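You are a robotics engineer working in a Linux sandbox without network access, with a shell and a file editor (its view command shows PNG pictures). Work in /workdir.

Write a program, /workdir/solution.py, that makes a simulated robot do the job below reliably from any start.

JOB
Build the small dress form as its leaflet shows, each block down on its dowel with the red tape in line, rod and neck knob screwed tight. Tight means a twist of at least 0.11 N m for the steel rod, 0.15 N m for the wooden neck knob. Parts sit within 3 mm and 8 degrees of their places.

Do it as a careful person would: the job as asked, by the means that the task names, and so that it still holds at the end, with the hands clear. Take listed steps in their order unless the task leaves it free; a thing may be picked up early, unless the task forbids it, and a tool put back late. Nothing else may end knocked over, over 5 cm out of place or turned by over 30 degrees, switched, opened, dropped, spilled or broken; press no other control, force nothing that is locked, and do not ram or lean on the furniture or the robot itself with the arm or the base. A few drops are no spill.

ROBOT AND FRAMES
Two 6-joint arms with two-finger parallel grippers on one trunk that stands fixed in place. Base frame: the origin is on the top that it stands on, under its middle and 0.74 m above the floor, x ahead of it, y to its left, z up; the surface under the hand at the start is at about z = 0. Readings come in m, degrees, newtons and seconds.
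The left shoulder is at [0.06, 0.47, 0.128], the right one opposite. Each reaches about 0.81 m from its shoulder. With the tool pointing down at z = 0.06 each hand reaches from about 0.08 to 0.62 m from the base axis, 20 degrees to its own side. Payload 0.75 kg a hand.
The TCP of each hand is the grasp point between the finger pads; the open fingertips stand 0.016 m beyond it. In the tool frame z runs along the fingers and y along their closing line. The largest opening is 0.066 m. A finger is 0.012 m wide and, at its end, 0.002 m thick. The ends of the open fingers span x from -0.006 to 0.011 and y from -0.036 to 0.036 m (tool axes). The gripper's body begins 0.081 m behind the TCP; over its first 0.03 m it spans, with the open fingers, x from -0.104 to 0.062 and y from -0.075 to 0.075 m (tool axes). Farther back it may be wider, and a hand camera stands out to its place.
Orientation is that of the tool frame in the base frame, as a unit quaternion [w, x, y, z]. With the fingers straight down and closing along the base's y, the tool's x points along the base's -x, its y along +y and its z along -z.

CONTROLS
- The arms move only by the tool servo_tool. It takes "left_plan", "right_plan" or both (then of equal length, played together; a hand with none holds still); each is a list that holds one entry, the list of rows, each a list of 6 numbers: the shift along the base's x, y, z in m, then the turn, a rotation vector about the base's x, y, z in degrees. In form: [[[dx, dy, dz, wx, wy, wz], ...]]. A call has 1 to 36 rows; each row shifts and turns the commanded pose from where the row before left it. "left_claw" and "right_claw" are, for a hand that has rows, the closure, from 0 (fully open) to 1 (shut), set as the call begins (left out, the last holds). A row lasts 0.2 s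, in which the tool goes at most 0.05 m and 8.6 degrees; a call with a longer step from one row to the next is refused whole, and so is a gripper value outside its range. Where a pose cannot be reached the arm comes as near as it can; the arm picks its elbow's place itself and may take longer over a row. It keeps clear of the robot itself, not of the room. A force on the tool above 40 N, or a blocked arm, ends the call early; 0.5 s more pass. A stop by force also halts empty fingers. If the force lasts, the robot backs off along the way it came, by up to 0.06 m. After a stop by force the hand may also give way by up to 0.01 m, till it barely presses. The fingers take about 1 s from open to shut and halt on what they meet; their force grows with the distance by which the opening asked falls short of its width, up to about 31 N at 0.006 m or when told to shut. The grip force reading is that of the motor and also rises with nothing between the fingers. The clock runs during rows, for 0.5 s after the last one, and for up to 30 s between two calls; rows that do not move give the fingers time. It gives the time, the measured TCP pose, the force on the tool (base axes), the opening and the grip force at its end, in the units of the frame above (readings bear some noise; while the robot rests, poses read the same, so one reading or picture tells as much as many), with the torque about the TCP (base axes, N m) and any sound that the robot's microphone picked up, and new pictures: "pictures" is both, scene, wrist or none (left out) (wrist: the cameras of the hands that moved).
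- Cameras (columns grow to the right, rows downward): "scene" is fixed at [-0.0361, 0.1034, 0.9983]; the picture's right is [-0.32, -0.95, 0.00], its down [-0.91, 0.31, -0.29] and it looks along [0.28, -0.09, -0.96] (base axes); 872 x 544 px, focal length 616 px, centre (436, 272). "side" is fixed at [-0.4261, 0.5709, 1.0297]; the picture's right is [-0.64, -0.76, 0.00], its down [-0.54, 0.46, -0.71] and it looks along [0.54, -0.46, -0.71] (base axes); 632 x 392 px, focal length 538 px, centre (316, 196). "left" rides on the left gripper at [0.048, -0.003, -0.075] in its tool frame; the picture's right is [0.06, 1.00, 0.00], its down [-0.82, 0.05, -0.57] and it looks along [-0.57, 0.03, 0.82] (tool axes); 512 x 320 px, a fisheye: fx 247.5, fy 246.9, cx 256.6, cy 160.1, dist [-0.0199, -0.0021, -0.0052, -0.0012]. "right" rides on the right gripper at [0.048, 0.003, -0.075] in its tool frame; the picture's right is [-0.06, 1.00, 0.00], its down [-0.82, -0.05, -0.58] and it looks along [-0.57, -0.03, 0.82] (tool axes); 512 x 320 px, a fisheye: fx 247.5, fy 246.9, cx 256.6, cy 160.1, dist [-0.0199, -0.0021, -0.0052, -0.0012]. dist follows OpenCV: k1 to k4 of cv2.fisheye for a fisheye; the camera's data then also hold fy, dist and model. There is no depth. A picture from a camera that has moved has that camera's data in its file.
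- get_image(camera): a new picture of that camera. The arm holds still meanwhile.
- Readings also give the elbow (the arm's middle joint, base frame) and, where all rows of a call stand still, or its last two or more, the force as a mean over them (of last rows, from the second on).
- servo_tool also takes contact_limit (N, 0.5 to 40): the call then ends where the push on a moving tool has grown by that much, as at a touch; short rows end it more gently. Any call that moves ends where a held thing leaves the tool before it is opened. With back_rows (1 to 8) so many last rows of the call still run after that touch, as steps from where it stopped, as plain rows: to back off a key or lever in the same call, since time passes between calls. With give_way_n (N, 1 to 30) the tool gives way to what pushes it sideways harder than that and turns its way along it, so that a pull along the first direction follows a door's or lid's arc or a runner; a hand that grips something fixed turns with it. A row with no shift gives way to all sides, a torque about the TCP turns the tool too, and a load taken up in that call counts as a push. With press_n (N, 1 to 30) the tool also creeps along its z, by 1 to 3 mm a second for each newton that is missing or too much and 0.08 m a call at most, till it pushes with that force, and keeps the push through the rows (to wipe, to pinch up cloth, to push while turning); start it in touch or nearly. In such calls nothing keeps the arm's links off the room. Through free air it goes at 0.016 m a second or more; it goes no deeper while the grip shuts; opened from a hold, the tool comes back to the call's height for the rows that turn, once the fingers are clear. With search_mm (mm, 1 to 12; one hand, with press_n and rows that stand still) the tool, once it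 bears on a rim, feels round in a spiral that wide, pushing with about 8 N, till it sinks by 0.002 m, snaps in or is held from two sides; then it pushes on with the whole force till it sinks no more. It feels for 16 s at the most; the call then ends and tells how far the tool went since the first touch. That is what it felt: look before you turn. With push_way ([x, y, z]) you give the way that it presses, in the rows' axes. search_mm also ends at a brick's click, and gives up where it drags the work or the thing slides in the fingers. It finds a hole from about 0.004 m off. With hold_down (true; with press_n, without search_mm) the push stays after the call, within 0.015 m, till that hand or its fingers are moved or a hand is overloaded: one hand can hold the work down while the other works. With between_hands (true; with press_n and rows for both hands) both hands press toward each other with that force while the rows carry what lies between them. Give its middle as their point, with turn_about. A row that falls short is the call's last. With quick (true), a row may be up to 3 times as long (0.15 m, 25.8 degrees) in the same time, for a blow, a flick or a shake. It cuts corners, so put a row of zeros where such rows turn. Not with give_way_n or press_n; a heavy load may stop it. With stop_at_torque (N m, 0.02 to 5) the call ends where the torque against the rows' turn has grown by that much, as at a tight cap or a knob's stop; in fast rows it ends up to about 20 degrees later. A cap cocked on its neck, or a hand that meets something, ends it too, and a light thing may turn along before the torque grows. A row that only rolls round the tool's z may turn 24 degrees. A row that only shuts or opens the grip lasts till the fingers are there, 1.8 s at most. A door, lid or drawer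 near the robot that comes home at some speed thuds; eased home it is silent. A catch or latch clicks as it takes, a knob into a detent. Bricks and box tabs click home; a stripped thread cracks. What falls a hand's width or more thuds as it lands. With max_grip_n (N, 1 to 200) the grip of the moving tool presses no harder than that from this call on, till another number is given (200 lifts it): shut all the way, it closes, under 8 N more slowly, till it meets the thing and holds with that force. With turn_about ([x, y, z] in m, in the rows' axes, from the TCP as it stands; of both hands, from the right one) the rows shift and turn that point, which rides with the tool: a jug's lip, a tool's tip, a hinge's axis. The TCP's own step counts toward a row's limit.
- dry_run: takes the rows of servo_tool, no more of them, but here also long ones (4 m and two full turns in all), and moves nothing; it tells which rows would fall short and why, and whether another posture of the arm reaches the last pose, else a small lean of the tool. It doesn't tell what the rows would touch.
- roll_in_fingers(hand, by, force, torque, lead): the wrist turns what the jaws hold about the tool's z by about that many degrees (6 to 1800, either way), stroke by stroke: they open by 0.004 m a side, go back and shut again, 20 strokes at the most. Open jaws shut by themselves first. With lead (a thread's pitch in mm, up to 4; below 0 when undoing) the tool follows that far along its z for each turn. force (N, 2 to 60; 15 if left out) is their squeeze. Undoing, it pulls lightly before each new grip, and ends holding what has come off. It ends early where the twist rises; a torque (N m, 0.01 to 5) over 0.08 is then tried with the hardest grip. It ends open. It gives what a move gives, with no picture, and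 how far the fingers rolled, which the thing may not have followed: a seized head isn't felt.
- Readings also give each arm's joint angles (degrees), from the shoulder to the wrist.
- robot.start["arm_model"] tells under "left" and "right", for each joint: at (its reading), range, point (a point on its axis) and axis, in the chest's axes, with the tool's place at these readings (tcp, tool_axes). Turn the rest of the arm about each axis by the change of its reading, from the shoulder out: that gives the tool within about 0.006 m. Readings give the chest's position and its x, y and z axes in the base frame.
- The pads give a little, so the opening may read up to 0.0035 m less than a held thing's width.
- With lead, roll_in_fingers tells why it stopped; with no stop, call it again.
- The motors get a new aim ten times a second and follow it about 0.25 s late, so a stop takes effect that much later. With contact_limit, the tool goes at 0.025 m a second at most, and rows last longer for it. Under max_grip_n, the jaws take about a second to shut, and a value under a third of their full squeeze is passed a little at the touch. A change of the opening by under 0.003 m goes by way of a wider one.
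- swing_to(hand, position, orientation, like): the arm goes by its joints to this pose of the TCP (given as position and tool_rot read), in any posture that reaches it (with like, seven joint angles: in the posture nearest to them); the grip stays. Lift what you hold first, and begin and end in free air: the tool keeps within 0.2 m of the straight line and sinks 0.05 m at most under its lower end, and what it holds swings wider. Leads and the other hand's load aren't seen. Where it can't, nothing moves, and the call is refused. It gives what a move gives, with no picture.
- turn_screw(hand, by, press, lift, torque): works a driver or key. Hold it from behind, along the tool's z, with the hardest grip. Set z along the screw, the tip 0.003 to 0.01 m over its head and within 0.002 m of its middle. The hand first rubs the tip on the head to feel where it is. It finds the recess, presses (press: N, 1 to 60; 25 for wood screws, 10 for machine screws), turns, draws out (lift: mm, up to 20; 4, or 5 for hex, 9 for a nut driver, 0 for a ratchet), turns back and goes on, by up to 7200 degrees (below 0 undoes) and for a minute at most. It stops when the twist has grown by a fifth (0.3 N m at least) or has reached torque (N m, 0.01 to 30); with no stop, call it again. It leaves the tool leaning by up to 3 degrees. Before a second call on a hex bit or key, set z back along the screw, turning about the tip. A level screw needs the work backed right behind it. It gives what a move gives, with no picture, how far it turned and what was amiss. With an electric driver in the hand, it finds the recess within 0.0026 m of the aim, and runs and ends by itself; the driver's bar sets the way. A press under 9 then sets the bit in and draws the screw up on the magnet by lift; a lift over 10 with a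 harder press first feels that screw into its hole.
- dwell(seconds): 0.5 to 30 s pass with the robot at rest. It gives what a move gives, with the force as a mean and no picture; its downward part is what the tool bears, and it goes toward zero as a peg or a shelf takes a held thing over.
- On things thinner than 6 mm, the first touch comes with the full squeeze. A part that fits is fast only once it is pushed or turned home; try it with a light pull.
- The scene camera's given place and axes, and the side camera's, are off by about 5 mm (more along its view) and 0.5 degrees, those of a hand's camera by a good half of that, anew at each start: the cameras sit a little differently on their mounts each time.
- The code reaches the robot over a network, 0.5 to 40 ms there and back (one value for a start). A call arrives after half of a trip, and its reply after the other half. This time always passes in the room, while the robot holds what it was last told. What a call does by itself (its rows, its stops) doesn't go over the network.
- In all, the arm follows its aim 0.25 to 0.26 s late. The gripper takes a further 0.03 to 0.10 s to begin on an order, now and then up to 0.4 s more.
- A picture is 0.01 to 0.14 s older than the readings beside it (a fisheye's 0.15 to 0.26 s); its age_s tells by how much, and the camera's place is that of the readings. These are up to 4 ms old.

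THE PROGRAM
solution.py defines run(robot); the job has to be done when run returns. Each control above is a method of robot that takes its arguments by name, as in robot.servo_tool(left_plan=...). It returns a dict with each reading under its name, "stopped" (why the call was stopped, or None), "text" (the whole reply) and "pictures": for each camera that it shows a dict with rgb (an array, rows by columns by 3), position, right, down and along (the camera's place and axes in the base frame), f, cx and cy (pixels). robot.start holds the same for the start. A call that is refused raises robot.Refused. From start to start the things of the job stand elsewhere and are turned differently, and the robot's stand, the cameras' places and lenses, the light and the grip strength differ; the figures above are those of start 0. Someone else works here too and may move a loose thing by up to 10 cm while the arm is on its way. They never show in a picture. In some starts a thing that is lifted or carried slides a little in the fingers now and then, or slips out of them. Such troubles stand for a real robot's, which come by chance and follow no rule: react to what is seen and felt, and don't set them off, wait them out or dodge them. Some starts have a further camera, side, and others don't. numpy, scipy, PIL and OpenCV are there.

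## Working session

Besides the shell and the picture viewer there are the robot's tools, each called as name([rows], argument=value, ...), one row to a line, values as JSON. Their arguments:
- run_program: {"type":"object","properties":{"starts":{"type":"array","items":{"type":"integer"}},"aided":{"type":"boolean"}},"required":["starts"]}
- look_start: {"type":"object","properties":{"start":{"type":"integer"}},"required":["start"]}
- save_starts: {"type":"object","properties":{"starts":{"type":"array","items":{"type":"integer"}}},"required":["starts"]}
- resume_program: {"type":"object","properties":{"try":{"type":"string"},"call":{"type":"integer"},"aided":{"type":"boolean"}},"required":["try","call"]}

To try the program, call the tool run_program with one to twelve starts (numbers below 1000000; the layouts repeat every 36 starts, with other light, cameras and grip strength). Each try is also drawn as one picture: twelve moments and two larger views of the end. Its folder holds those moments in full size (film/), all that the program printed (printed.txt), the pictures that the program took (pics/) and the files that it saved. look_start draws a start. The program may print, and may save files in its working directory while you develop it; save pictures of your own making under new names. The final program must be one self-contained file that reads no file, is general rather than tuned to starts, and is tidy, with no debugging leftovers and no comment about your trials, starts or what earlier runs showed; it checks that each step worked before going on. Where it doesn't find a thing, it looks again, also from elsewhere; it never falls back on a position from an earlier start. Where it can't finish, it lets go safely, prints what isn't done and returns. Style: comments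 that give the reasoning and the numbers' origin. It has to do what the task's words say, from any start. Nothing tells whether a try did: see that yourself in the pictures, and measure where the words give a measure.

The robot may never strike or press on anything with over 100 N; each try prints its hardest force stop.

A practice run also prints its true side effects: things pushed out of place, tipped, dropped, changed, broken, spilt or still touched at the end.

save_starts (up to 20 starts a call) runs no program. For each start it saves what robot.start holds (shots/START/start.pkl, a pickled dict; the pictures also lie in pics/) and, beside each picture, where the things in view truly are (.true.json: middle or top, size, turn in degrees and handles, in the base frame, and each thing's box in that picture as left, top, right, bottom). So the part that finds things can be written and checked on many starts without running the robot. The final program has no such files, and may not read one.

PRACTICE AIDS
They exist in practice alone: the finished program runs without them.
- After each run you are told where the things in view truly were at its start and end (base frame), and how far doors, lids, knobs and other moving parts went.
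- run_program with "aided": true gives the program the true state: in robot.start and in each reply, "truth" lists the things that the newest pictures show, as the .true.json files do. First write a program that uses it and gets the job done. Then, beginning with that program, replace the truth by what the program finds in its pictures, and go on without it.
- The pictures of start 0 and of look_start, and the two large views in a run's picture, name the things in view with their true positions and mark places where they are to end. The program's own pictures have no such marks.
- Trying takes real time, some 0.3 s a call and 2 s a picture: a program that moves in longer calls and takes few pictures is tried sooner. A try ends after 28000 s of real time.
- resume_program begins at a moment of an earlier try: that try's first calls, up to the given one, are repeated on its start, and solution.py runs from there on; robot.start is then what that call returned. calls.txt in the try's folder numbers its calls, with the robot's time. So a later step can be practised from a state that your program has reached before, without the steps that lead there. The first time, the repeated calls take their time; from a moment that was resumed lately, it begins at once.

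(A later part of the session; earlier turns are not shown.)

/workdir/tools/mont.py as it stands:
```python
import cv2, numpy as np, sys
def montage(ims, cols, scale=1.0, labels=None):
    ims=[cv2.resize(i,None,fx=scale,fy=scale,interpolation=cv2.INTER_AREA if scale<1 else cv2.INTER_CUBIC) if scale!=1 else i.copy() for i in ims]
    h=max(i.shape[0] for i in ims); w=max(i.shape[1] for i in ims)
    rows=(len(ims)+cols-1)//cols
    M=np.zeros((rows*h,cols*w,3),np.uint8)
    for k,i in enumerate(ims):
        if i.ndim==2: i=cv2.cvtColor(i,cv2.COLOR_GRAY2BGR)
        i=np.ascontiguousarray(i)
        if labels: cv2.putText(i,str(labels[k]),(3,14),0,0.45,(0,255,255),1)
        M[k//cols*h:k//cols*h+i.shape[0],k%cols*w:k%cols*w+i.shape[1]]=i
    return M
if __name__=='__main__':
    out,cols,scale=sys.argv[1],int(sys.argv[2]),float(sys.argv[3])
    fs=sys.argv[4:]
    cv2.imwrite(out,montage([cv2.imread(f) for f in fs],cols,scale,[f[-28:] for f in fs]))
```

View /workdir/v/a.png

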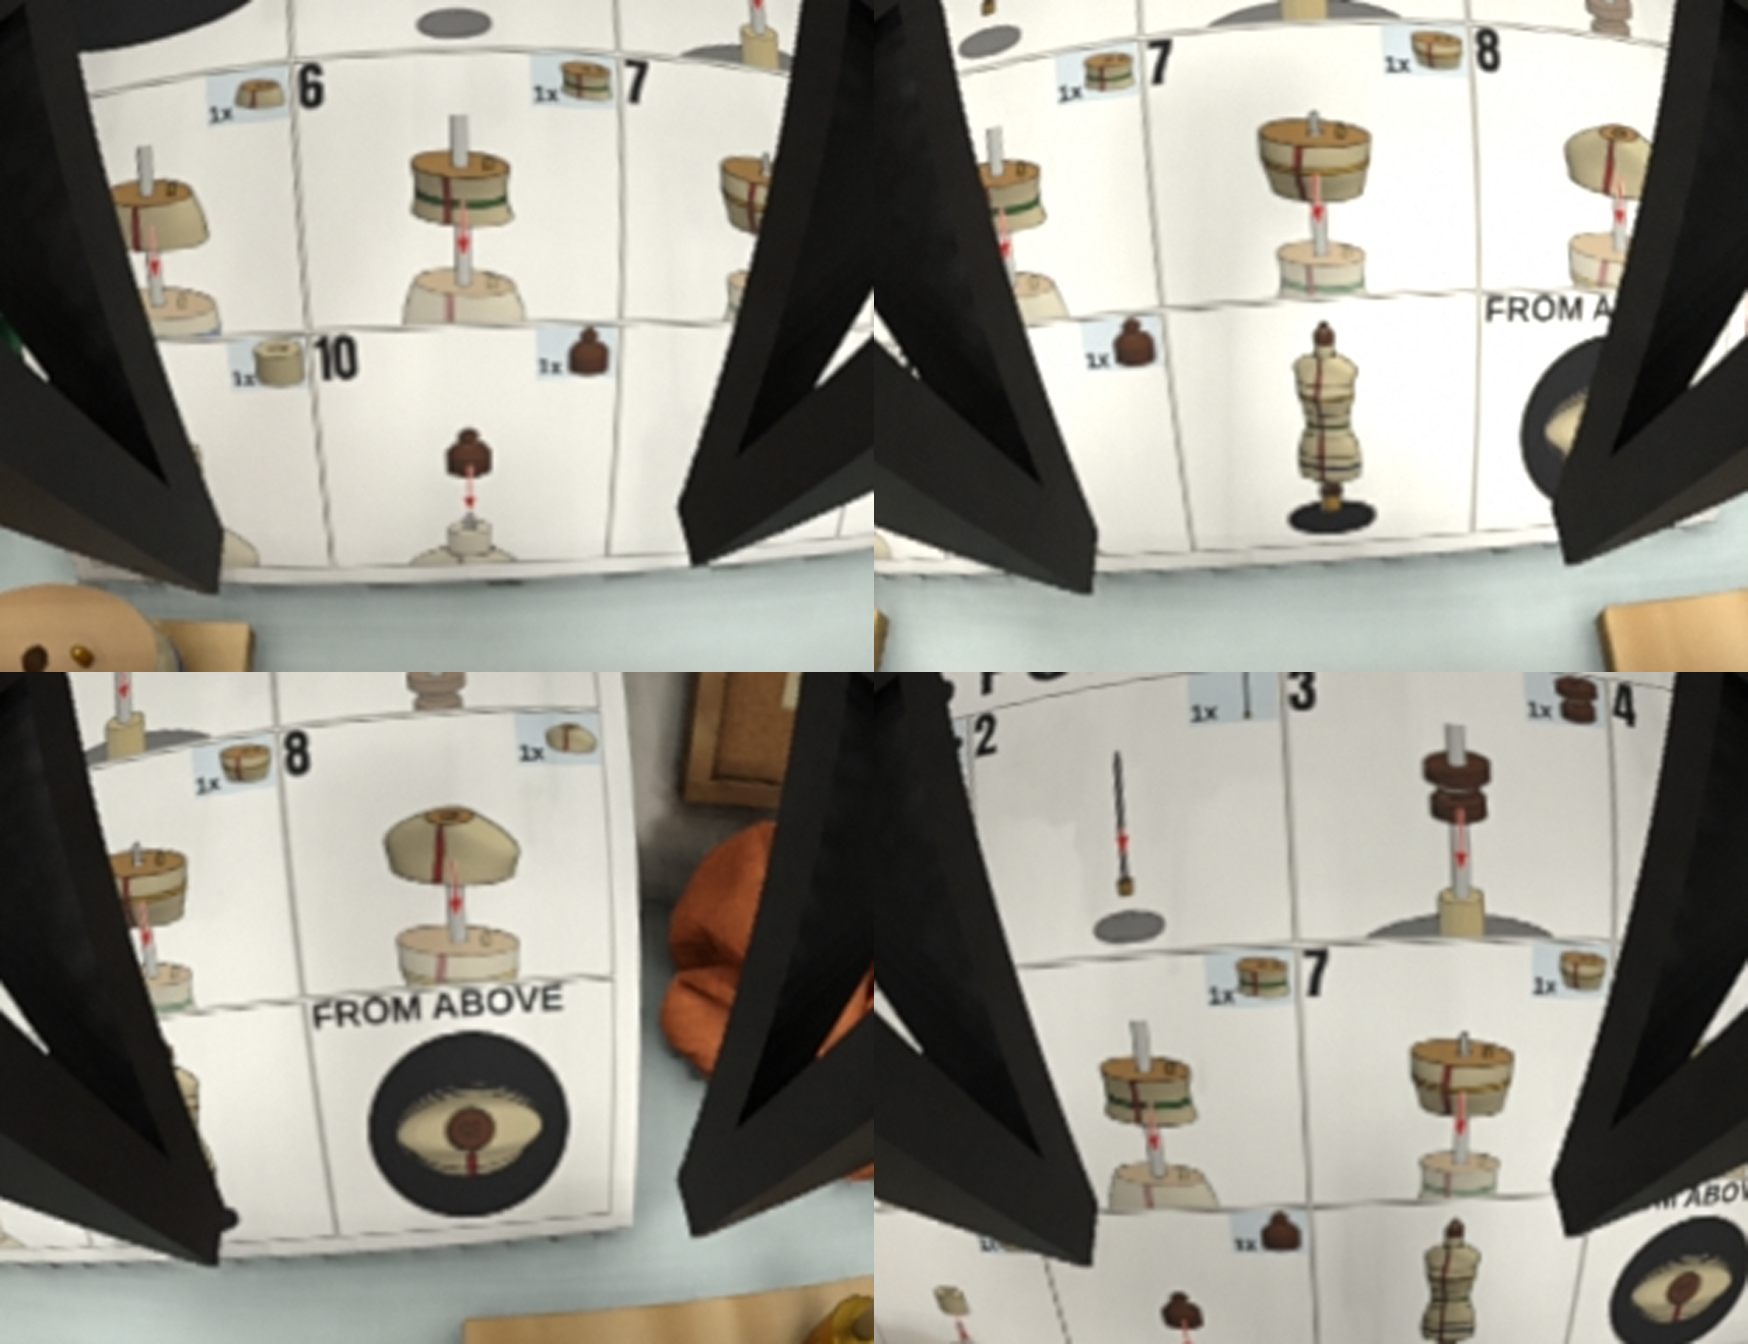

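```bash
cd /workdir; cat > tools/kin.py <<'E'
import numpy as np, time, pickle
from scipy.spatial.transform import Rotation as Rot
def q2R(q): return Rot.from_quat([q[1],q[2],q[3],q[0]]).as_matrix()
def Rz(a):
    c,s=np.cos(np.radians(a)),np.sin(np.radians(a)); return np.array([[c,-s,0],[s,c,0],[0,0,1]])
def Ry(a):
    c,s=np.cos(np.radians(a)),np.sin(np.radians(a)); return np.array([[c,0,s],[0,1,0],[-s,0,c]])
def Rx(a):
    c,s=np.cos(np.radians(a)),np.sin(np.radians(a)); return np.array([[1,0,0],[0,c,-s],[0,s,c]])
def rv(R): return Rot.from_matrix(R).as_rotvec(degrees=True)
def vr(w): return Rot.from_rotvec(w,degrees=True).as_matrix()
SH={'left':np.array([.06,.47,.128]),'right':np.array([.06,-.47,.128])}
SG={'left':np.array([-1,1,1,-1,1,-1]),'right':np.ones(6)}
LO=np.array([-175,-104,2,-175,-105,-175]);HI=np.array([175,70,178,175,126,175])
EL=np.array([.05955,0,.3]);LW=.19974
def fk(h,j,full=False):
    j=np.array(j)*SG[h]
    R1=Rz(j[0]);R2=R1@Ry(j[1]);e=SH[h]+R2@EL;R3=R2@Ry(j[2]);w=e+.3*R3[:,2]
    R4=R3@Rz(j[3]);R5=R4@Ry(j[4]);R6=R5@Rz(j[5]);p=w+LW*R6[:,2]
    if full: return p,R6,[SH[h],SH[h],e,w,w,w],[R1,R2,R3,R4,R5,R6]
    return p,R6
def ik(h,p,R,flip=False):
    w=p-LW*R[:,2]-SH[h]; a=np.degrees(np.arctan2(w[1],w[0])); r=np.hypot(w[0],w[1]); d=np.linalg.norm(w)
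    L=np.linalg.norm(EL); off=np.degrees(np.arctan2(EL[0],EL[2]))
    c=(d*d-L*L-.09)/(2*L*.3)
    if abs(c)>1: return None
    b=np.arccos(c); s=np.degrees(np.arctan2(r,w[2])-np.arctan2(.3*np.sin(b),L+.3*c))
    j2=s-off; j3=np.degrees(b)+off
    M=(Rz(a)@Ry(j2+j3)).T@R; sg=-1 if flip else 1
    j5=sg*np.degrees(np.arccos(np.clip(M[2,2],-1,1))); j4=np.degrees(np.arctan2(sg*M[1,2],sg*M[0,2])); j6=np.degrees(np.arctan2(sg*M[2,1],-sg*M[2,0]))
    return np.array([a,j2,j3,j4,j5,j6])*SG[h]
def tool(az,tilt): return Rz(az)@Ry(180-tilt)
def joints(r,h): return np.delete(np.array(r[h+'_joint angles']),2)
class Dev:
    def __init__(s,robot):
        s.r=robot; s.last=robot.start; s.log=[]
        s.cmd={h:s.pose(h) for h in SH}
    def pose(s,h): return np.array(s.last[h+'_position']),q2R(s.last[h+'_tool_rot'])
    def notes(s): return [l for l in s.last['text'].split('\n') if not l.startswith(('t:','left_','right_','chest','left joints','right joints','truth'))]
    def rows(s,h,rows,claw=None,**k):
        if claw is not None: k[h+'_claw']=claw
        s.last=s.r.servo_tool(**{h+'_plan':[[[float(x) for x in r] for r in rows]]},**k); return s.last
    def go(s,h,p,R,step=.03,still=1,show=True,**k):
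        p=np.array(p,float);p0,R0=s.cmd[h]; d=p-p0; w=rv(R@R0.T)
        n=int(max(np.linalg.norm(d)/step,np.linalg.norm(w)/8)+1)
        r=s.rows(h,[list(d/n)+list(w/n)]*n+[[0]*6]*still,**k)
        s.cmd[h]=(p,R)
        if show: s.show(h)
        if r['stopped'] or 'out of reach' in r['text']: s.cmd[h]=s.pose(h)
        return r
    def show(s,h):
        p,R=s.cmd[h];r=s.last
        print(h[0],np.round(p*1000,1),'err',np.round(1000*(s.pose(h)[0]-p),1),np.round(rv(s.pose(h)[1]@R.T),1),'F',r[h+'_contact_force'],'w',r[h+'_grip_width'],r['stopped'],r['t'],s.notes() or '')
    def snap(s,cam,tag=''):
        r=s.r.get_image(camera=cam); d=dict(s.last); d.update(r); d['tag']=tag; d['cam']=cam; s.log.append(d); return r
    def truth(s,name,r=None):
        for t in (r or s.last).get('truth',[]):
            if t['name']==name: return t
    def save(s): pickle.dump(s.log,open('log.pkl','wb'))
E
cat > solution.py <<'E'
import sys; sys.path.insert(0,'/workdir/tools')
from kin import *
def run(robot):
    D=Dev(robot); h='left'
    print(fk(h,joints(D.last,h))[0],D.pose(h)[0],ik(h,*D.pose(h)),joints(D.last,h))
    R=tool(-60,50); p=np.array([.25,.12,.3])
    D.go(h,p,R)
    for i in range(3): D.go(h,p,R,still=3)
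    for ax in range(3):
        for sgn,n in((1,8),(-1,12)):
            for i in range(n):
                p[ax]+=sgn*.001; D.go(h,p,R,still=0)
    r=robot.get_image(camera='left'); print(r['text'],r.keys())
E
```

```text
(no output)
```

run_program(starts=[0])

```text
start 0: the program ran to its end; ended at 50 s after 65 calls; force stops 0; side effects: none; picture: runs/004_start0/film.png
truly, at the start (base frame, m): dress form foot middle [0.28, -0.038, 0.017], turned 119.0 degrees; turned wooden riser middle [0.219, -0.362, 0.016], turned 57.0 degrees; hip block middle [0.376, 0.145, 0.035], turned -84.0 degrees; high hip block middle [0.13, 0.154, 0.02], turned 83.0 degrees; waist block middle [0.23, 0.251, 0.034], turned 48.0 degrees; bust block middle [0.347, 0.303, 0.039], turned -58.0 degrees; shoulder block middle [0.289, 0.143, 0.031], turned -87.0 degrees; neck piece middle [0.157, -0.251, 0.009], turned 31.0 degrees; steel rod middle [0.361, -0.317, 0.149], turned 87.0 degrees; wooden neck knob middle [0.283, -0.364, 0.015], turned -55.0 degrees; dress form leaflet middle [0.525, -0.045, 0.133], turned -90.0 degrees; block board middle [0.29, 0.205, 0.006], turned -90.0 degrees; stem board middle [0.294, -0.264, 0.012], turned -93.0 degrees; green t-shirt middle [0.533, 0.304, 0.029], its own corners (two of the hem, then the upper outer ends) [[0.553, 0.352, 0.002], [0.547, 0.286, 0.001], [0.553, 0.218, 0.001], [0.495, 0.369, 0.001]], the middle of its top edge [0.518, 0.249, 0.022], 20% lying open; folded brown shorts middle [0.482, 0.281, 0.627], turned -91.0 degrees; folded teal shorts middle [0.485, 0.278, 0.643], turned -89.0 degrees
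truly, at the end (base frame, m): dress form foot middle [0.28, -0.038, 0.017], turned 119.0 degrees; turned wooden riser middle [0.219, -0.362, 0.016], turned 57.0 degrees; hip block middle [0.376, 0.145, 0.035], turned -84.0 degrees; high hip block middle [0.13, 0.154, 0.02], turned 83.0 degrees; waist block middle [0.23, 0.251, 0.034], turned 48.0 degrees; bust block middle [0.347, 0.303, 0.039], turned -58.0 degrees; shoulder block middle [0.289, 0.143, 0.031], turned -87.0 degrees; neck piece middle [0.157, -0.251, 0.009], turned 31.0 degrees; steel rod middle [0.361, -0.317, 0.149], turned 87.0 degrees; wooden neck knob middle [0.283, -0.364, 0.015], turned -55.0 degrees; dress form leaflet middle [0.525, -0.045, 0.133], turned -90.0 degrees; stem board middle [0.294, -0.264, 0.012], turned -93.0 degrees; block board middle [0.29, 0.205, 0.006], turned -90.0 degrees; orange t-shirt middle [0.543, -0.394, 0.029], its own corners (two of the hem, then the upper outer ends) [[0.523, -0.442, 0.002], [0.529, -0.376, 0.001], [0.523, -0.308, 0.001], [0.581, -0.459, 0.001]], the middle of its top edge [0.558, -0.339, 0.022], 20% lying open; green t-shirt middle [0.533, 0.304, 0.029], its own corners (two of the hem, then the upper outer ends) [[0.553, 0.352, 0.002], [0.547, 0.286, 0.001], [0.553, 0.218, 0.001], [0.495, 0.369, 0.001]], the middle of its top edge [0.518, 0.249, 0.022], 20% lying open; folded brown shorts middle [0.482, 0.281, 0.627], turned -91.0 degrees
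7] [ 0.5  0.8 -0.3] F [-1.4, 1.9, -0.3] w 0.066 None 32.0 
l [246. 120. 300.] err [-0.8  4.4 -4.2] [ 0.6  0.9 -0.4] F [-0.8, 1.4, -1.1] w 0.066 None 32.8 
l [246. 119. 300.] err [-1.2  5.1 -4.4] [ 0.6  0.9 -0.4] F [-0.3, 1.2, -0.6] w 0.066 None 33.5 
l [246. 118. 300.] err [-0.7  4.2 -4.2] [ 0.6  0.9 -0.4] F [0.5, 1.1, -1.6] w 0.066 None 34.2 
l [246. 117. 300.] err [-0.4  4.1 -3.9] [ 0.6  0.9 -0.4] F [-0.4, 2.1, -1.8] w 0.066 None 34.9 
l [246. 116. 300.] err [-0.2  4.6 -4.3] [ 0.6  0.9 -0.4] F [-0.7, 2.7, -1.1] w 0.066 None 35.6 
l [246. 116. 301.] err [-0.2  4.2 -5. ] [ 0.6  0.9 -0.4] F [0.1, 1.8, -1.0] w 0.066 None 36.3 
l [246. 116. 302.] err [-0.4  3.7 -4.7] [ 0.4  0.8 -0.4] F [-0.7, 1.5, -2.4] w 0.066 None 37.0 
l [246. 116. 303.] err [-0.2  3.5 -4.8] [ 0.4  0.7 -0.4] F [-1.1, 2.3, -1.4] w 0.066 None 37.7 
l [246. 116. 304.] err [-0.7  3.4 -4.9] [ 0.4  0.8 -0.4] F [-0.3, 2.6, -1.3] w 0.066 None 38.4 
l [246. 116. 305.] err [-0.9  3.6 -6. ] [ 0.7  0.9 -0.5] F [-0.1, 1.6, -1.4] w 0.066 None 39.1 
l [246. 116. 306.] err [-0.5  3.2 -4.8] [ 0.4  0.8 -0.4] F [-0.1, 2.3, -1.3] w 0.066 None 39.9 
l [246. 116. 307.] err [-0.7  3.6 -5.9] [ 0.6  0.9 -0.4] F [-0.4, 2.7, -1.4] w 0.066 None 40.6 
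l [246. 116. 308.] err [-1.3  3.3 -5.1] [ 0.6  0.9 -0.4] F [0.2, 2.1, -0.7] w 0.066 None 41.3 
l [246. 116. 307.] err [-1.3  3.3 -3.8] [ 0.6  0.9 -0.4] F [-0.4, 3.1, -1.2] w 0.066 None 42.0 
l [246. 116. 306.] err [-1.   2.7 -2.6] [ 0.4  0.7 -0.4] F [-0.2, 0.6, 0.2] w 0.066 None 42.7 
l [246. 116. 305.] err [-0.6  2.  -0.9] [ 0.1  0.5 -0.4] F [-0.3, 0.9, 0.4] w 0.066 None 43.4 
l [246. 116. 304.] err [-0.6  2.   0.1] [ 0.1  0.5 -0.4] F [-0.9, 0.4, 0.3] w 0.066 None 44.1 
l [246. 116. 303.] err [-0.5  1.6  1.5] [-0.   0.5 -0.4] F [0.3, -0.3, 1.0] w 0.066 None 44.9 
l [246. 116. 302.] err [-0.5  1.6  2.9] [-0.1  0.4 -0.4] F [0.2, -0.3, 1.4] w 0.066 None 45.6 
l [246. 116. 301.] err [-0.4  1.3  2.8] [-0.2  0.4 -0.5] F [0.2, 0.4, 0.8] w 0.066 None 46.3 
l [246. 116. 300.] err [-0.5  1.4  3.6] [-0.2  0.4 -0.5] F [0.2, 0.0, 1.7] w 0.066 None 47.0 
l [246. 116. 299.] err [-0.7  1.5  2.7] [-0.   0.5 -0.4] F [-0.5, -1.5, 1.3] w 0.066 None 47.7 
l [246. 116. 298.] err [-0.4  1.3  2.9] [-0.2  0.5 -0.5] F [0.7, -0.9, 1.0] w 0.066 None 48.4 
l [246. 116. 297.] err [-0.6  1.2  2.6] [-0.3  0.5 -0.5] F [1.2, 0.6, 1.5] w 0.066 None 49.1 
l [246. 116. 296.] err [-0.4  1.   3. ] [-0.3  0.5 -0.5] F [0.0, 0.7, 1.0] w 0.066 None 49.8 
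taken dict_keys(['stopped', 'text', 'taken', 'pictures'])
```

```bash
cd /workdir; head -48 $(ls -d runs/* | tail -1)/printed.txt | sed 's/ w 0.06.* None//'
```

```text
[0.30136776 0.18538891 0.29374797] [0.3017 0.185  0.2937] [4.96904106e+01 5.24535223e+00 7.08493634e+01 1.80350712e-02
 1.05123238e+02 4.95803393e+01] [ 49.7   5.2  70.9   0.  105.2  49.5]
l [250. 120. 300.] err [ 0.1 -1.  -1.6] [ 0.2  0.7 -0.2] F [0.8, -1.4, 0.7] 3.0 
l [250. 120. 300.] err [-0.5 -1.2 -1.9] [ 0.3  0.9 -0.4] F [0.4, -2.0, 0.3] 4.3 
l [250. 120. 300.] err [-0.6 -1.1 -2. ] [ 0.3  0.9 -0.4] F [0.0, -1.5, 0.8] 5.6 
l [250. 120. 300.] err [-0.6 -1.  -2.1] [ 0.3  0.9 -0.4] F [0.1, -1.4, 1.3] 6.9 
l [251. 120. 300.] err [-1.9 -0.9 -2.3] [ 0.3  0.9 -0.6] F [1.1, -1.4, 0.8] 7.6 
l [252. 120. 300.] err [-2.1 -0.5 -2. ] [ 0.3  0.9 -0.6] F [-0.4, -1.0, 0.5] 8.3 
l [253. 120. 300.] err [-2.9 -0.4 -2. ] [ 0.3  1.  -0.7] F [0.2, 0.0, 0.9] 9.0 
l [254. 120. 300.] err [-3.7 -0.3 -2. ] [ 0.3  1.  -0.7] F [0.5, 0.0, -0.1] 9.7 
l [255. 120. 300.] err [-2.8  0.7 -2.1] [ 0.2  0.9 -0.5] F [-1.6, -0.9, 0.8] 10.4 
l [256. 120. 300.] err [-3.1  0.9 -2.2] [ 0.4  0.8 -0.6] F [0.2, -0.4, -0.8] 11.2 
l [257. 120. 300.] err [-3.8  1.1 -2.2] [ 0.4  0.8 -0.6] F [0.1, 0.1, 0.7] 11.9 
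l [258. 120. 300.] err [-3.5  1.2 -2.7] [ 0.4  0.8 -0.6] F [-0.9, 0.8, -1.5] 12.6 
l [257. 120. 300.] err [-2.2  1.3 -2.7] [ 0.4  0.8 -0.6] F [-0.5, 1.7, -0.4] 13.3 
l [256. 120. 300.] err [-1.   1.7 -2.5] [ 0.3  0.8 -0.6] F [0.7, 0.6, -1.1] 14.0 
l [255. 120. 300.] err [-0.2  1.6 -2.4] [ 0.4  0.7 -0.4] F [0.3, 0.7, 0.1] 14.9 
l [254. 120. 300.] err [ 0.8  1.6 -2.4] [ 0.4  0.7 -0.4] F [0.9, 0.1, -0.1] 15.6 
l [253. 120. 300.] err [ 1.   1.2 -2.5] [ 0.4  0.8 -0.4] F [0.6, -1.2, 0.0] 16.3 
l [252. 120. 300.] err [ 1.6  1.1 -2.5] [ 0.4  0.8 -0.4] F [1.0, -1.7, 0.9] 17.1 
l [251. 120. 300.] err [ 1.7  0.4 -2.5] [ 0.4  0.8 -0.4] F [1.5, -2.6, 1.4] 17.8 
l [250. 120. 300.] err [ 1.1  0.4 -2.4] [ 0.4  0.8 -0.4] F [2.1, -1.4, 0.8] 18.5 
l [249. 120. 300.] err [ 1.3  0.7 -3.4] [ 0.4  0.7 -0.4] F [1.2, -1.6, 1.2] 19.2 
l [248. 120. 300.] err [ 1.2  0.1 -3.5] [ 0.4  0.7 -0.4] F [0.4, -1.9, 1.4] 19.9 
l [247. 120. 300.] err [ 2.1  0.2 -3.6] [ 0.4  0.7 -0.4] F [2.0, -1.6, 0.4] 20.6 
l [246. 120. 300.] err [ 2.  -0.1 -3.6] [ 0.3  0.8 -0.3] F [1.3, -0.5, 0.3] 21.3 
l [246. 121. 300.] err [ 1.7 -0.9 -2.4] [ 0.3  0.6 -0.3] F [0.5, -2.2, -0.8] 22.0 
l [246. 122. 300.] err [ 1.2 -1.3 -1.8] [ 0.2  0.7 -0.4] F [1.1, -1.6, 0.8] 22.8 
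l [246. 123. 300.] err [ 0.3 -1.3 -1.6] [-0.   0.7 -0.5] F [1.1, -2.8, 0.4] 23.5 
l [246. 124. 300.] err [-0.3 -1.3 -1. ] [-0.   0.7 -0.5] F [0.5, -2.2, 1.3] 24.2 
l [246. 125. 300.] err [-0.7 -2.  -0.9] [-0.1  0.6 -0.6] F [-0.1, -2.7, 1.3] 24.9 
l [246. 126. 300.] err [-1.1 -2.1 -0.3] [ 0.1  0.8 -0.6] F [0.2, -1.9, 1.1] 25.6 
l [246. 127. 300.] err [-1.6 -1.9 -0.9] [ 0.1  0.7 -0.6] F [0.6, -2.3, 0.4] 26.3 
l [246. 128. 300.] err [-1.3 -2.  -0.9] [ 0.1  0.7 -0.6] F [1.6, -1.9, 1.4] 27.0 
l [246. 127. 300.] err [-1.6 -0.5 -0.9] [ 0.1  0.7 -0.6] F [0.0, -1.4, 0.5] 27.8 
l [246. 126. 300.] err [-1.5  0.5 -1.1] [ 0.1  0.7 -0.6] F [0.2, -0.6, 1.0] 28.5 
l [246. 125. 300.] err [-1.1  1.7 -1.1] [ 0.   0.6 -0.5] F [0.1, 0.3, 0.0] 29.2 
l [246. 124. 300.] err [-1.   2.8 -1.2] [ 0.   0.6 -0.5] F [-0.3, 0.4, -0.4] 29.9 
l [246. 123. 300.] err [-0.7  3.5 -2. ] [ 0.3  0.6 -0.3] F [-0.7, 1.0, -1.5] 30.6 
l [246. 122. 300.] err [-0.6  3.8 -3.5] [ 0.5  0.8 -0.3] F [-0.2, 1.7, -1.5] 31.3 
l [246. 121. 300.] err [-0.6  3.9 -3.7] [ 0.5  0.8 -0.3] F [-1.4, 1.9, -0.3] 32.0 
l [246. 120. 300.] err [-0.8  4.4 -4.2] [ 0.6  0.9 -0.4] F [-0.8, 1.4, -1.1] 32.8 
l [246. 119. 300.] err [-1.2  5.1 -4.4] [ 0.6  0.9 -0.4] F [-0.3, 1.2, -0.6] 33.5 
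l [246. 118. 300.] err [-0.7  4.2 -4.2] [ 0.6  0.9 -0.4] F [0.5, 1.1, -1.6] 34.2 
l [246. 117. 300.] err [-0.4  4.1 -3.9] [ 0.6  0.9 -0.4] F [-0.4, 2.1, -1.8] 34.9 
l [246. 116. 300.] err [-0.2  4.6 -4.3] [ 0.6  0.9 -0.4] F [-0.7, 2.7, -1.1] 35.6 
l [246. 116. 301.] err [-0.2  4.2 -5. ] [ 0.6  0.9 -0.4] F [0.1, 1.8, -1.0] 36.3 
l [246. 116. 302.] err [-0.4  3.7 -4.7] [ 0.4  0.8 -0.4] F [-0.7, 1.5, -2.4] 37.0 
```

```bash
cd /workdir; cat > solution.py <<'E'
import sys; sys.path.insert(0,'/workdir/tools')
from kin import *
def run(robot):
    sys.stdout=open('out.txt','w')
    D=Dev(robot)
    def view(h,tgt,az,tilt,dist,tag,lift=0):
        R=tool(az,tilt); a=R@np.array([-.54,0,.84]); p=np.array(tgt)-a*(dist-.089)+[0,0,lift]
        print(tag,ik(h,p,R).round())
        D.go(h,p,R,still=2); D.snap(h,tag)
    h='right'
    D.go('left',[.25,.3,.25],tool(-40,0))
    view(h,[.28,-.038,.03],60,0,.15,'foot')
    view(h,[.28,-.038,.03],60,20,.11,'foot')
    view(h,[.28,-.038,.03],70,42,.11,'foot',.005)
    D.go(h,[.2,-.15,.2],tool(60,20))
    view(h,[.157,-.251,.01],70,-20,.13,'neck')
    view(h,[.157,-.251,.01],70,20,.11,'neck',.01)
    D.go(h,[.2,-.35,.15],tool(30,0))
    view(h,[.219,-.362,.02],30,-20,.13,'riser')
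    view(h,[.219,-.362,.02],30,30,.12,'riser',.01)
    D.go(h,[.22,-.37,.1],tool(30,10))
    view(h,[.283,-.364,.02],0,10,.12,'knob',.01)
    D.go(h,[.25,-.37,.1],tool(30,10))
    D.go(h,[.31,-.335,.07],tool(20,40),still=2); D.snap(h,'socket')
    D.go(h,[.25,-.37,.15],tool(30,40))
    D.go(h,[.25,-.37,.33],tool(30,40))
    view(h,[.361,-.317,.286],30,0,.115,'tip')
    view(h,[.361,-.317,.286],30,30,.1,'tip')
    view(h,[.361,-.317,.28],30,57,.09,'tip')
    D.go(h,[.3,-.36,.33],tool(30,57))
    D.go(h,[.3,-.36,.45],tool(30,90))
    D.go(h,[.2,-.05,.5],tool(70,90),still=2); D.snap('scene','g1'); D.snap('side','g1')
    D.go(h,[.2,-.05,.5],tool(70,90)@Rz(90),still=2); D.snap('scene','g2'); D.snap('side','g2')
    D.go(h,[.2,-.05,.5],tool(70,90)@Rz(170),still=2); D.snap('scene','g3')
    h='left'
    for nm,c in (('hip',[.376,.145,.045]),('shoulder',[.289,.143,.045]),('highhip',[.13,.154,.03]),('waist',[.23,.251,.045]),('bust',[.347,.303,.05])):
        az=-60 if nm=='highhip' else -20
        view(h,c,az,-20,.15,nm)
        view(h,c,az,25,.13,nm,.025)
        D.go(h,D.cmd[h][0]+[0,0,.05],tool(az,0))
    D.save(); sys.stdout.flush()
E
```

```text
(no output)
```

run_program(starts=[0], aided=true)

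```text
start 0: the program ran to its end; ended at 77 s after 66 calls; force stops 0; side effects: none; picture: runs/005_start0/film.png
truly, at the start (base frame, m): dress form foot middle [0.28, -0.038, 0.017], turned 119.0 degrees; turned wooden riser middle [0.219, -0.362, 0.016], turned 57.0 degrees; hip block middle [0.376, 0.145, 0.035], turned -84.0 degrees; high hip block middle [0.13, 0.154, 0.02], turned 83.0 degrees; waist block middle [0.23, 0.251, 0.034], turned 48.0 degrees; bust block middle [0.347, 0.303, 0.039], turned -58.0 degrees; shoulder block middle [0.289, 0.143, 0.031], turned -87.0 degrees; neck piece middle [0.157, -0.251, 0.009], turned 31.0 degrees; steel rod middle [0.361, -0.317, 0.149], turned 87.0 degrees; wooden neck knob middle [0.283, -0.364, 0.015], turned -55.0 degrees; dress form leaflet middle [0.525, -0.045, 0.133], turned -90.0 degrees; block board middle [0.29, 0.205, 0.006], turned -90.0 degrees; stem board middle [0.294, -0.264, 0.012], turned -93.0 degrees; green t-shirt middle [0.533, 0.304, 0.029], its own corners (two of the hem, then the upper outer ends) [[0.553, 0.352, 0.002], [0.547, 0.286, 0.001], [0.553, 0.218, 0.001], [0.495, 0.369, 0.001]], the middle of its top edge [0.518, 0.249, 0.022], 20% lying open; folded brown shorts middle [0.482, 0.281, 0.627], turned -91.0 degrees; folded teal shorts middle [0.485, 0.278, 0.643], turned -89.0 degrees
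truly, at the end (base frame, m): dress form foot middle [0.28, -0.038, 0.017], turned 119.0 degrees; turned wooden riser middle [0.219, -0.362, 0.016], turned 57.0 degrees; hip block middle [0.37, 0.212, 0.035], turned -83.0 degrees; high hip block middle [0.13, 0.154, 0.02], turned 83.0 degrees; waist block middle [0.23, 0.251, 0.034], turned 48.0 degrees; bust block middle [0.347, 0.303, 0.039], turned -58.0 degrees; shoulder block middle [0.289, 0.143, 0.031], turned -87.0 degrees; neck piece middle [0.157, -0.251, 0.009], turned 31.0 degrees; steel rod middle [0.361, -0.317, 0.149], turned 87.0 degrees; wooden neck knob middle [0.283, -0.364, 0.015], turned -55.0 degrees; block board middle [0.29, 0.205, 0.006], turned -90.0 degrees; green t-shirt middle [0.533, 0.304, 0.029], its own corners (two of the hem, then the upper outer ends) [[0.553, 0.352, 0.002], [0.547, 0.286, 0.001], [0.553, 0.218, 0.001], [0.495, 0.369, 0.001]], the middle of its top edge [0.518, 0.249, 0.022], 20% lying open; thread stand base middle [0.425, -0.045, 0.638], turned -90.0 degrees; purple shorts middle [0.365, 0.584, 0.022], its own corners (two of the hem, then the upper outer ends) [[0.342, 0.528, 0.002], [0.347, 0.637, 0.001], [0.37, 0.631, 0.015], [0.392, 0.623, 0.001]], the middle of its top edge [0.349, 0.67, 0.024], 29% lying open; dress form leaflet middle [0.525, -0.045, 0.133], turned -90.0 degrees
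```

```bash
cd /workdir; R=$(ls -d runs/* | tail -1); grep -v "None [0-9.]* $" $R/out.txt | cut -c1-250 | grep err; python3 - <<E
import cv2,sys,pickle
sys.path.insert(0,'tools')
from mont import montage
L=pickle.load(open('$R/log.pkl','rb'))
S=[d for d in L if d['cam']=='right']
cv2.imwrite('v/a.png',montage([d['pictures']['right']['rgb'][::-1,::-1,::-1][60:280,130:380] for d in S],4,1.8,[d['tag'] for d in S]))
S=[d for d in L if d['cam']=='left']
cv2.imwrite('v/b.png',montage([d['pictures']['left']['rgb'][::-1,::-1,::-1][60:320,110:400] for d in S],4,1.6,[d['tag'] for d in S]))
S=[d for d in L if d['cam'] in('scene',)]
cv2.imwrite('v/c.png',montage([d['pictures'][d['cam']]['rgb'][:350,350:,::-1] for d in S],2,1.6,[d['tag'] for d in S]))
E
```

```text
r [200. -50. 500.] err [ 0.8  2.4 -2.1] [-4.9 -6.4 -0.4] F [-0.8, -2.0, -2.1] w 0.0658 None 48.1 ['right hand out of reach, approached as far as the arm can: row 11 (row 11: joint 6 at its end (1 is at the shoulder); short by 0.002 m and 7.0 degrees)
```

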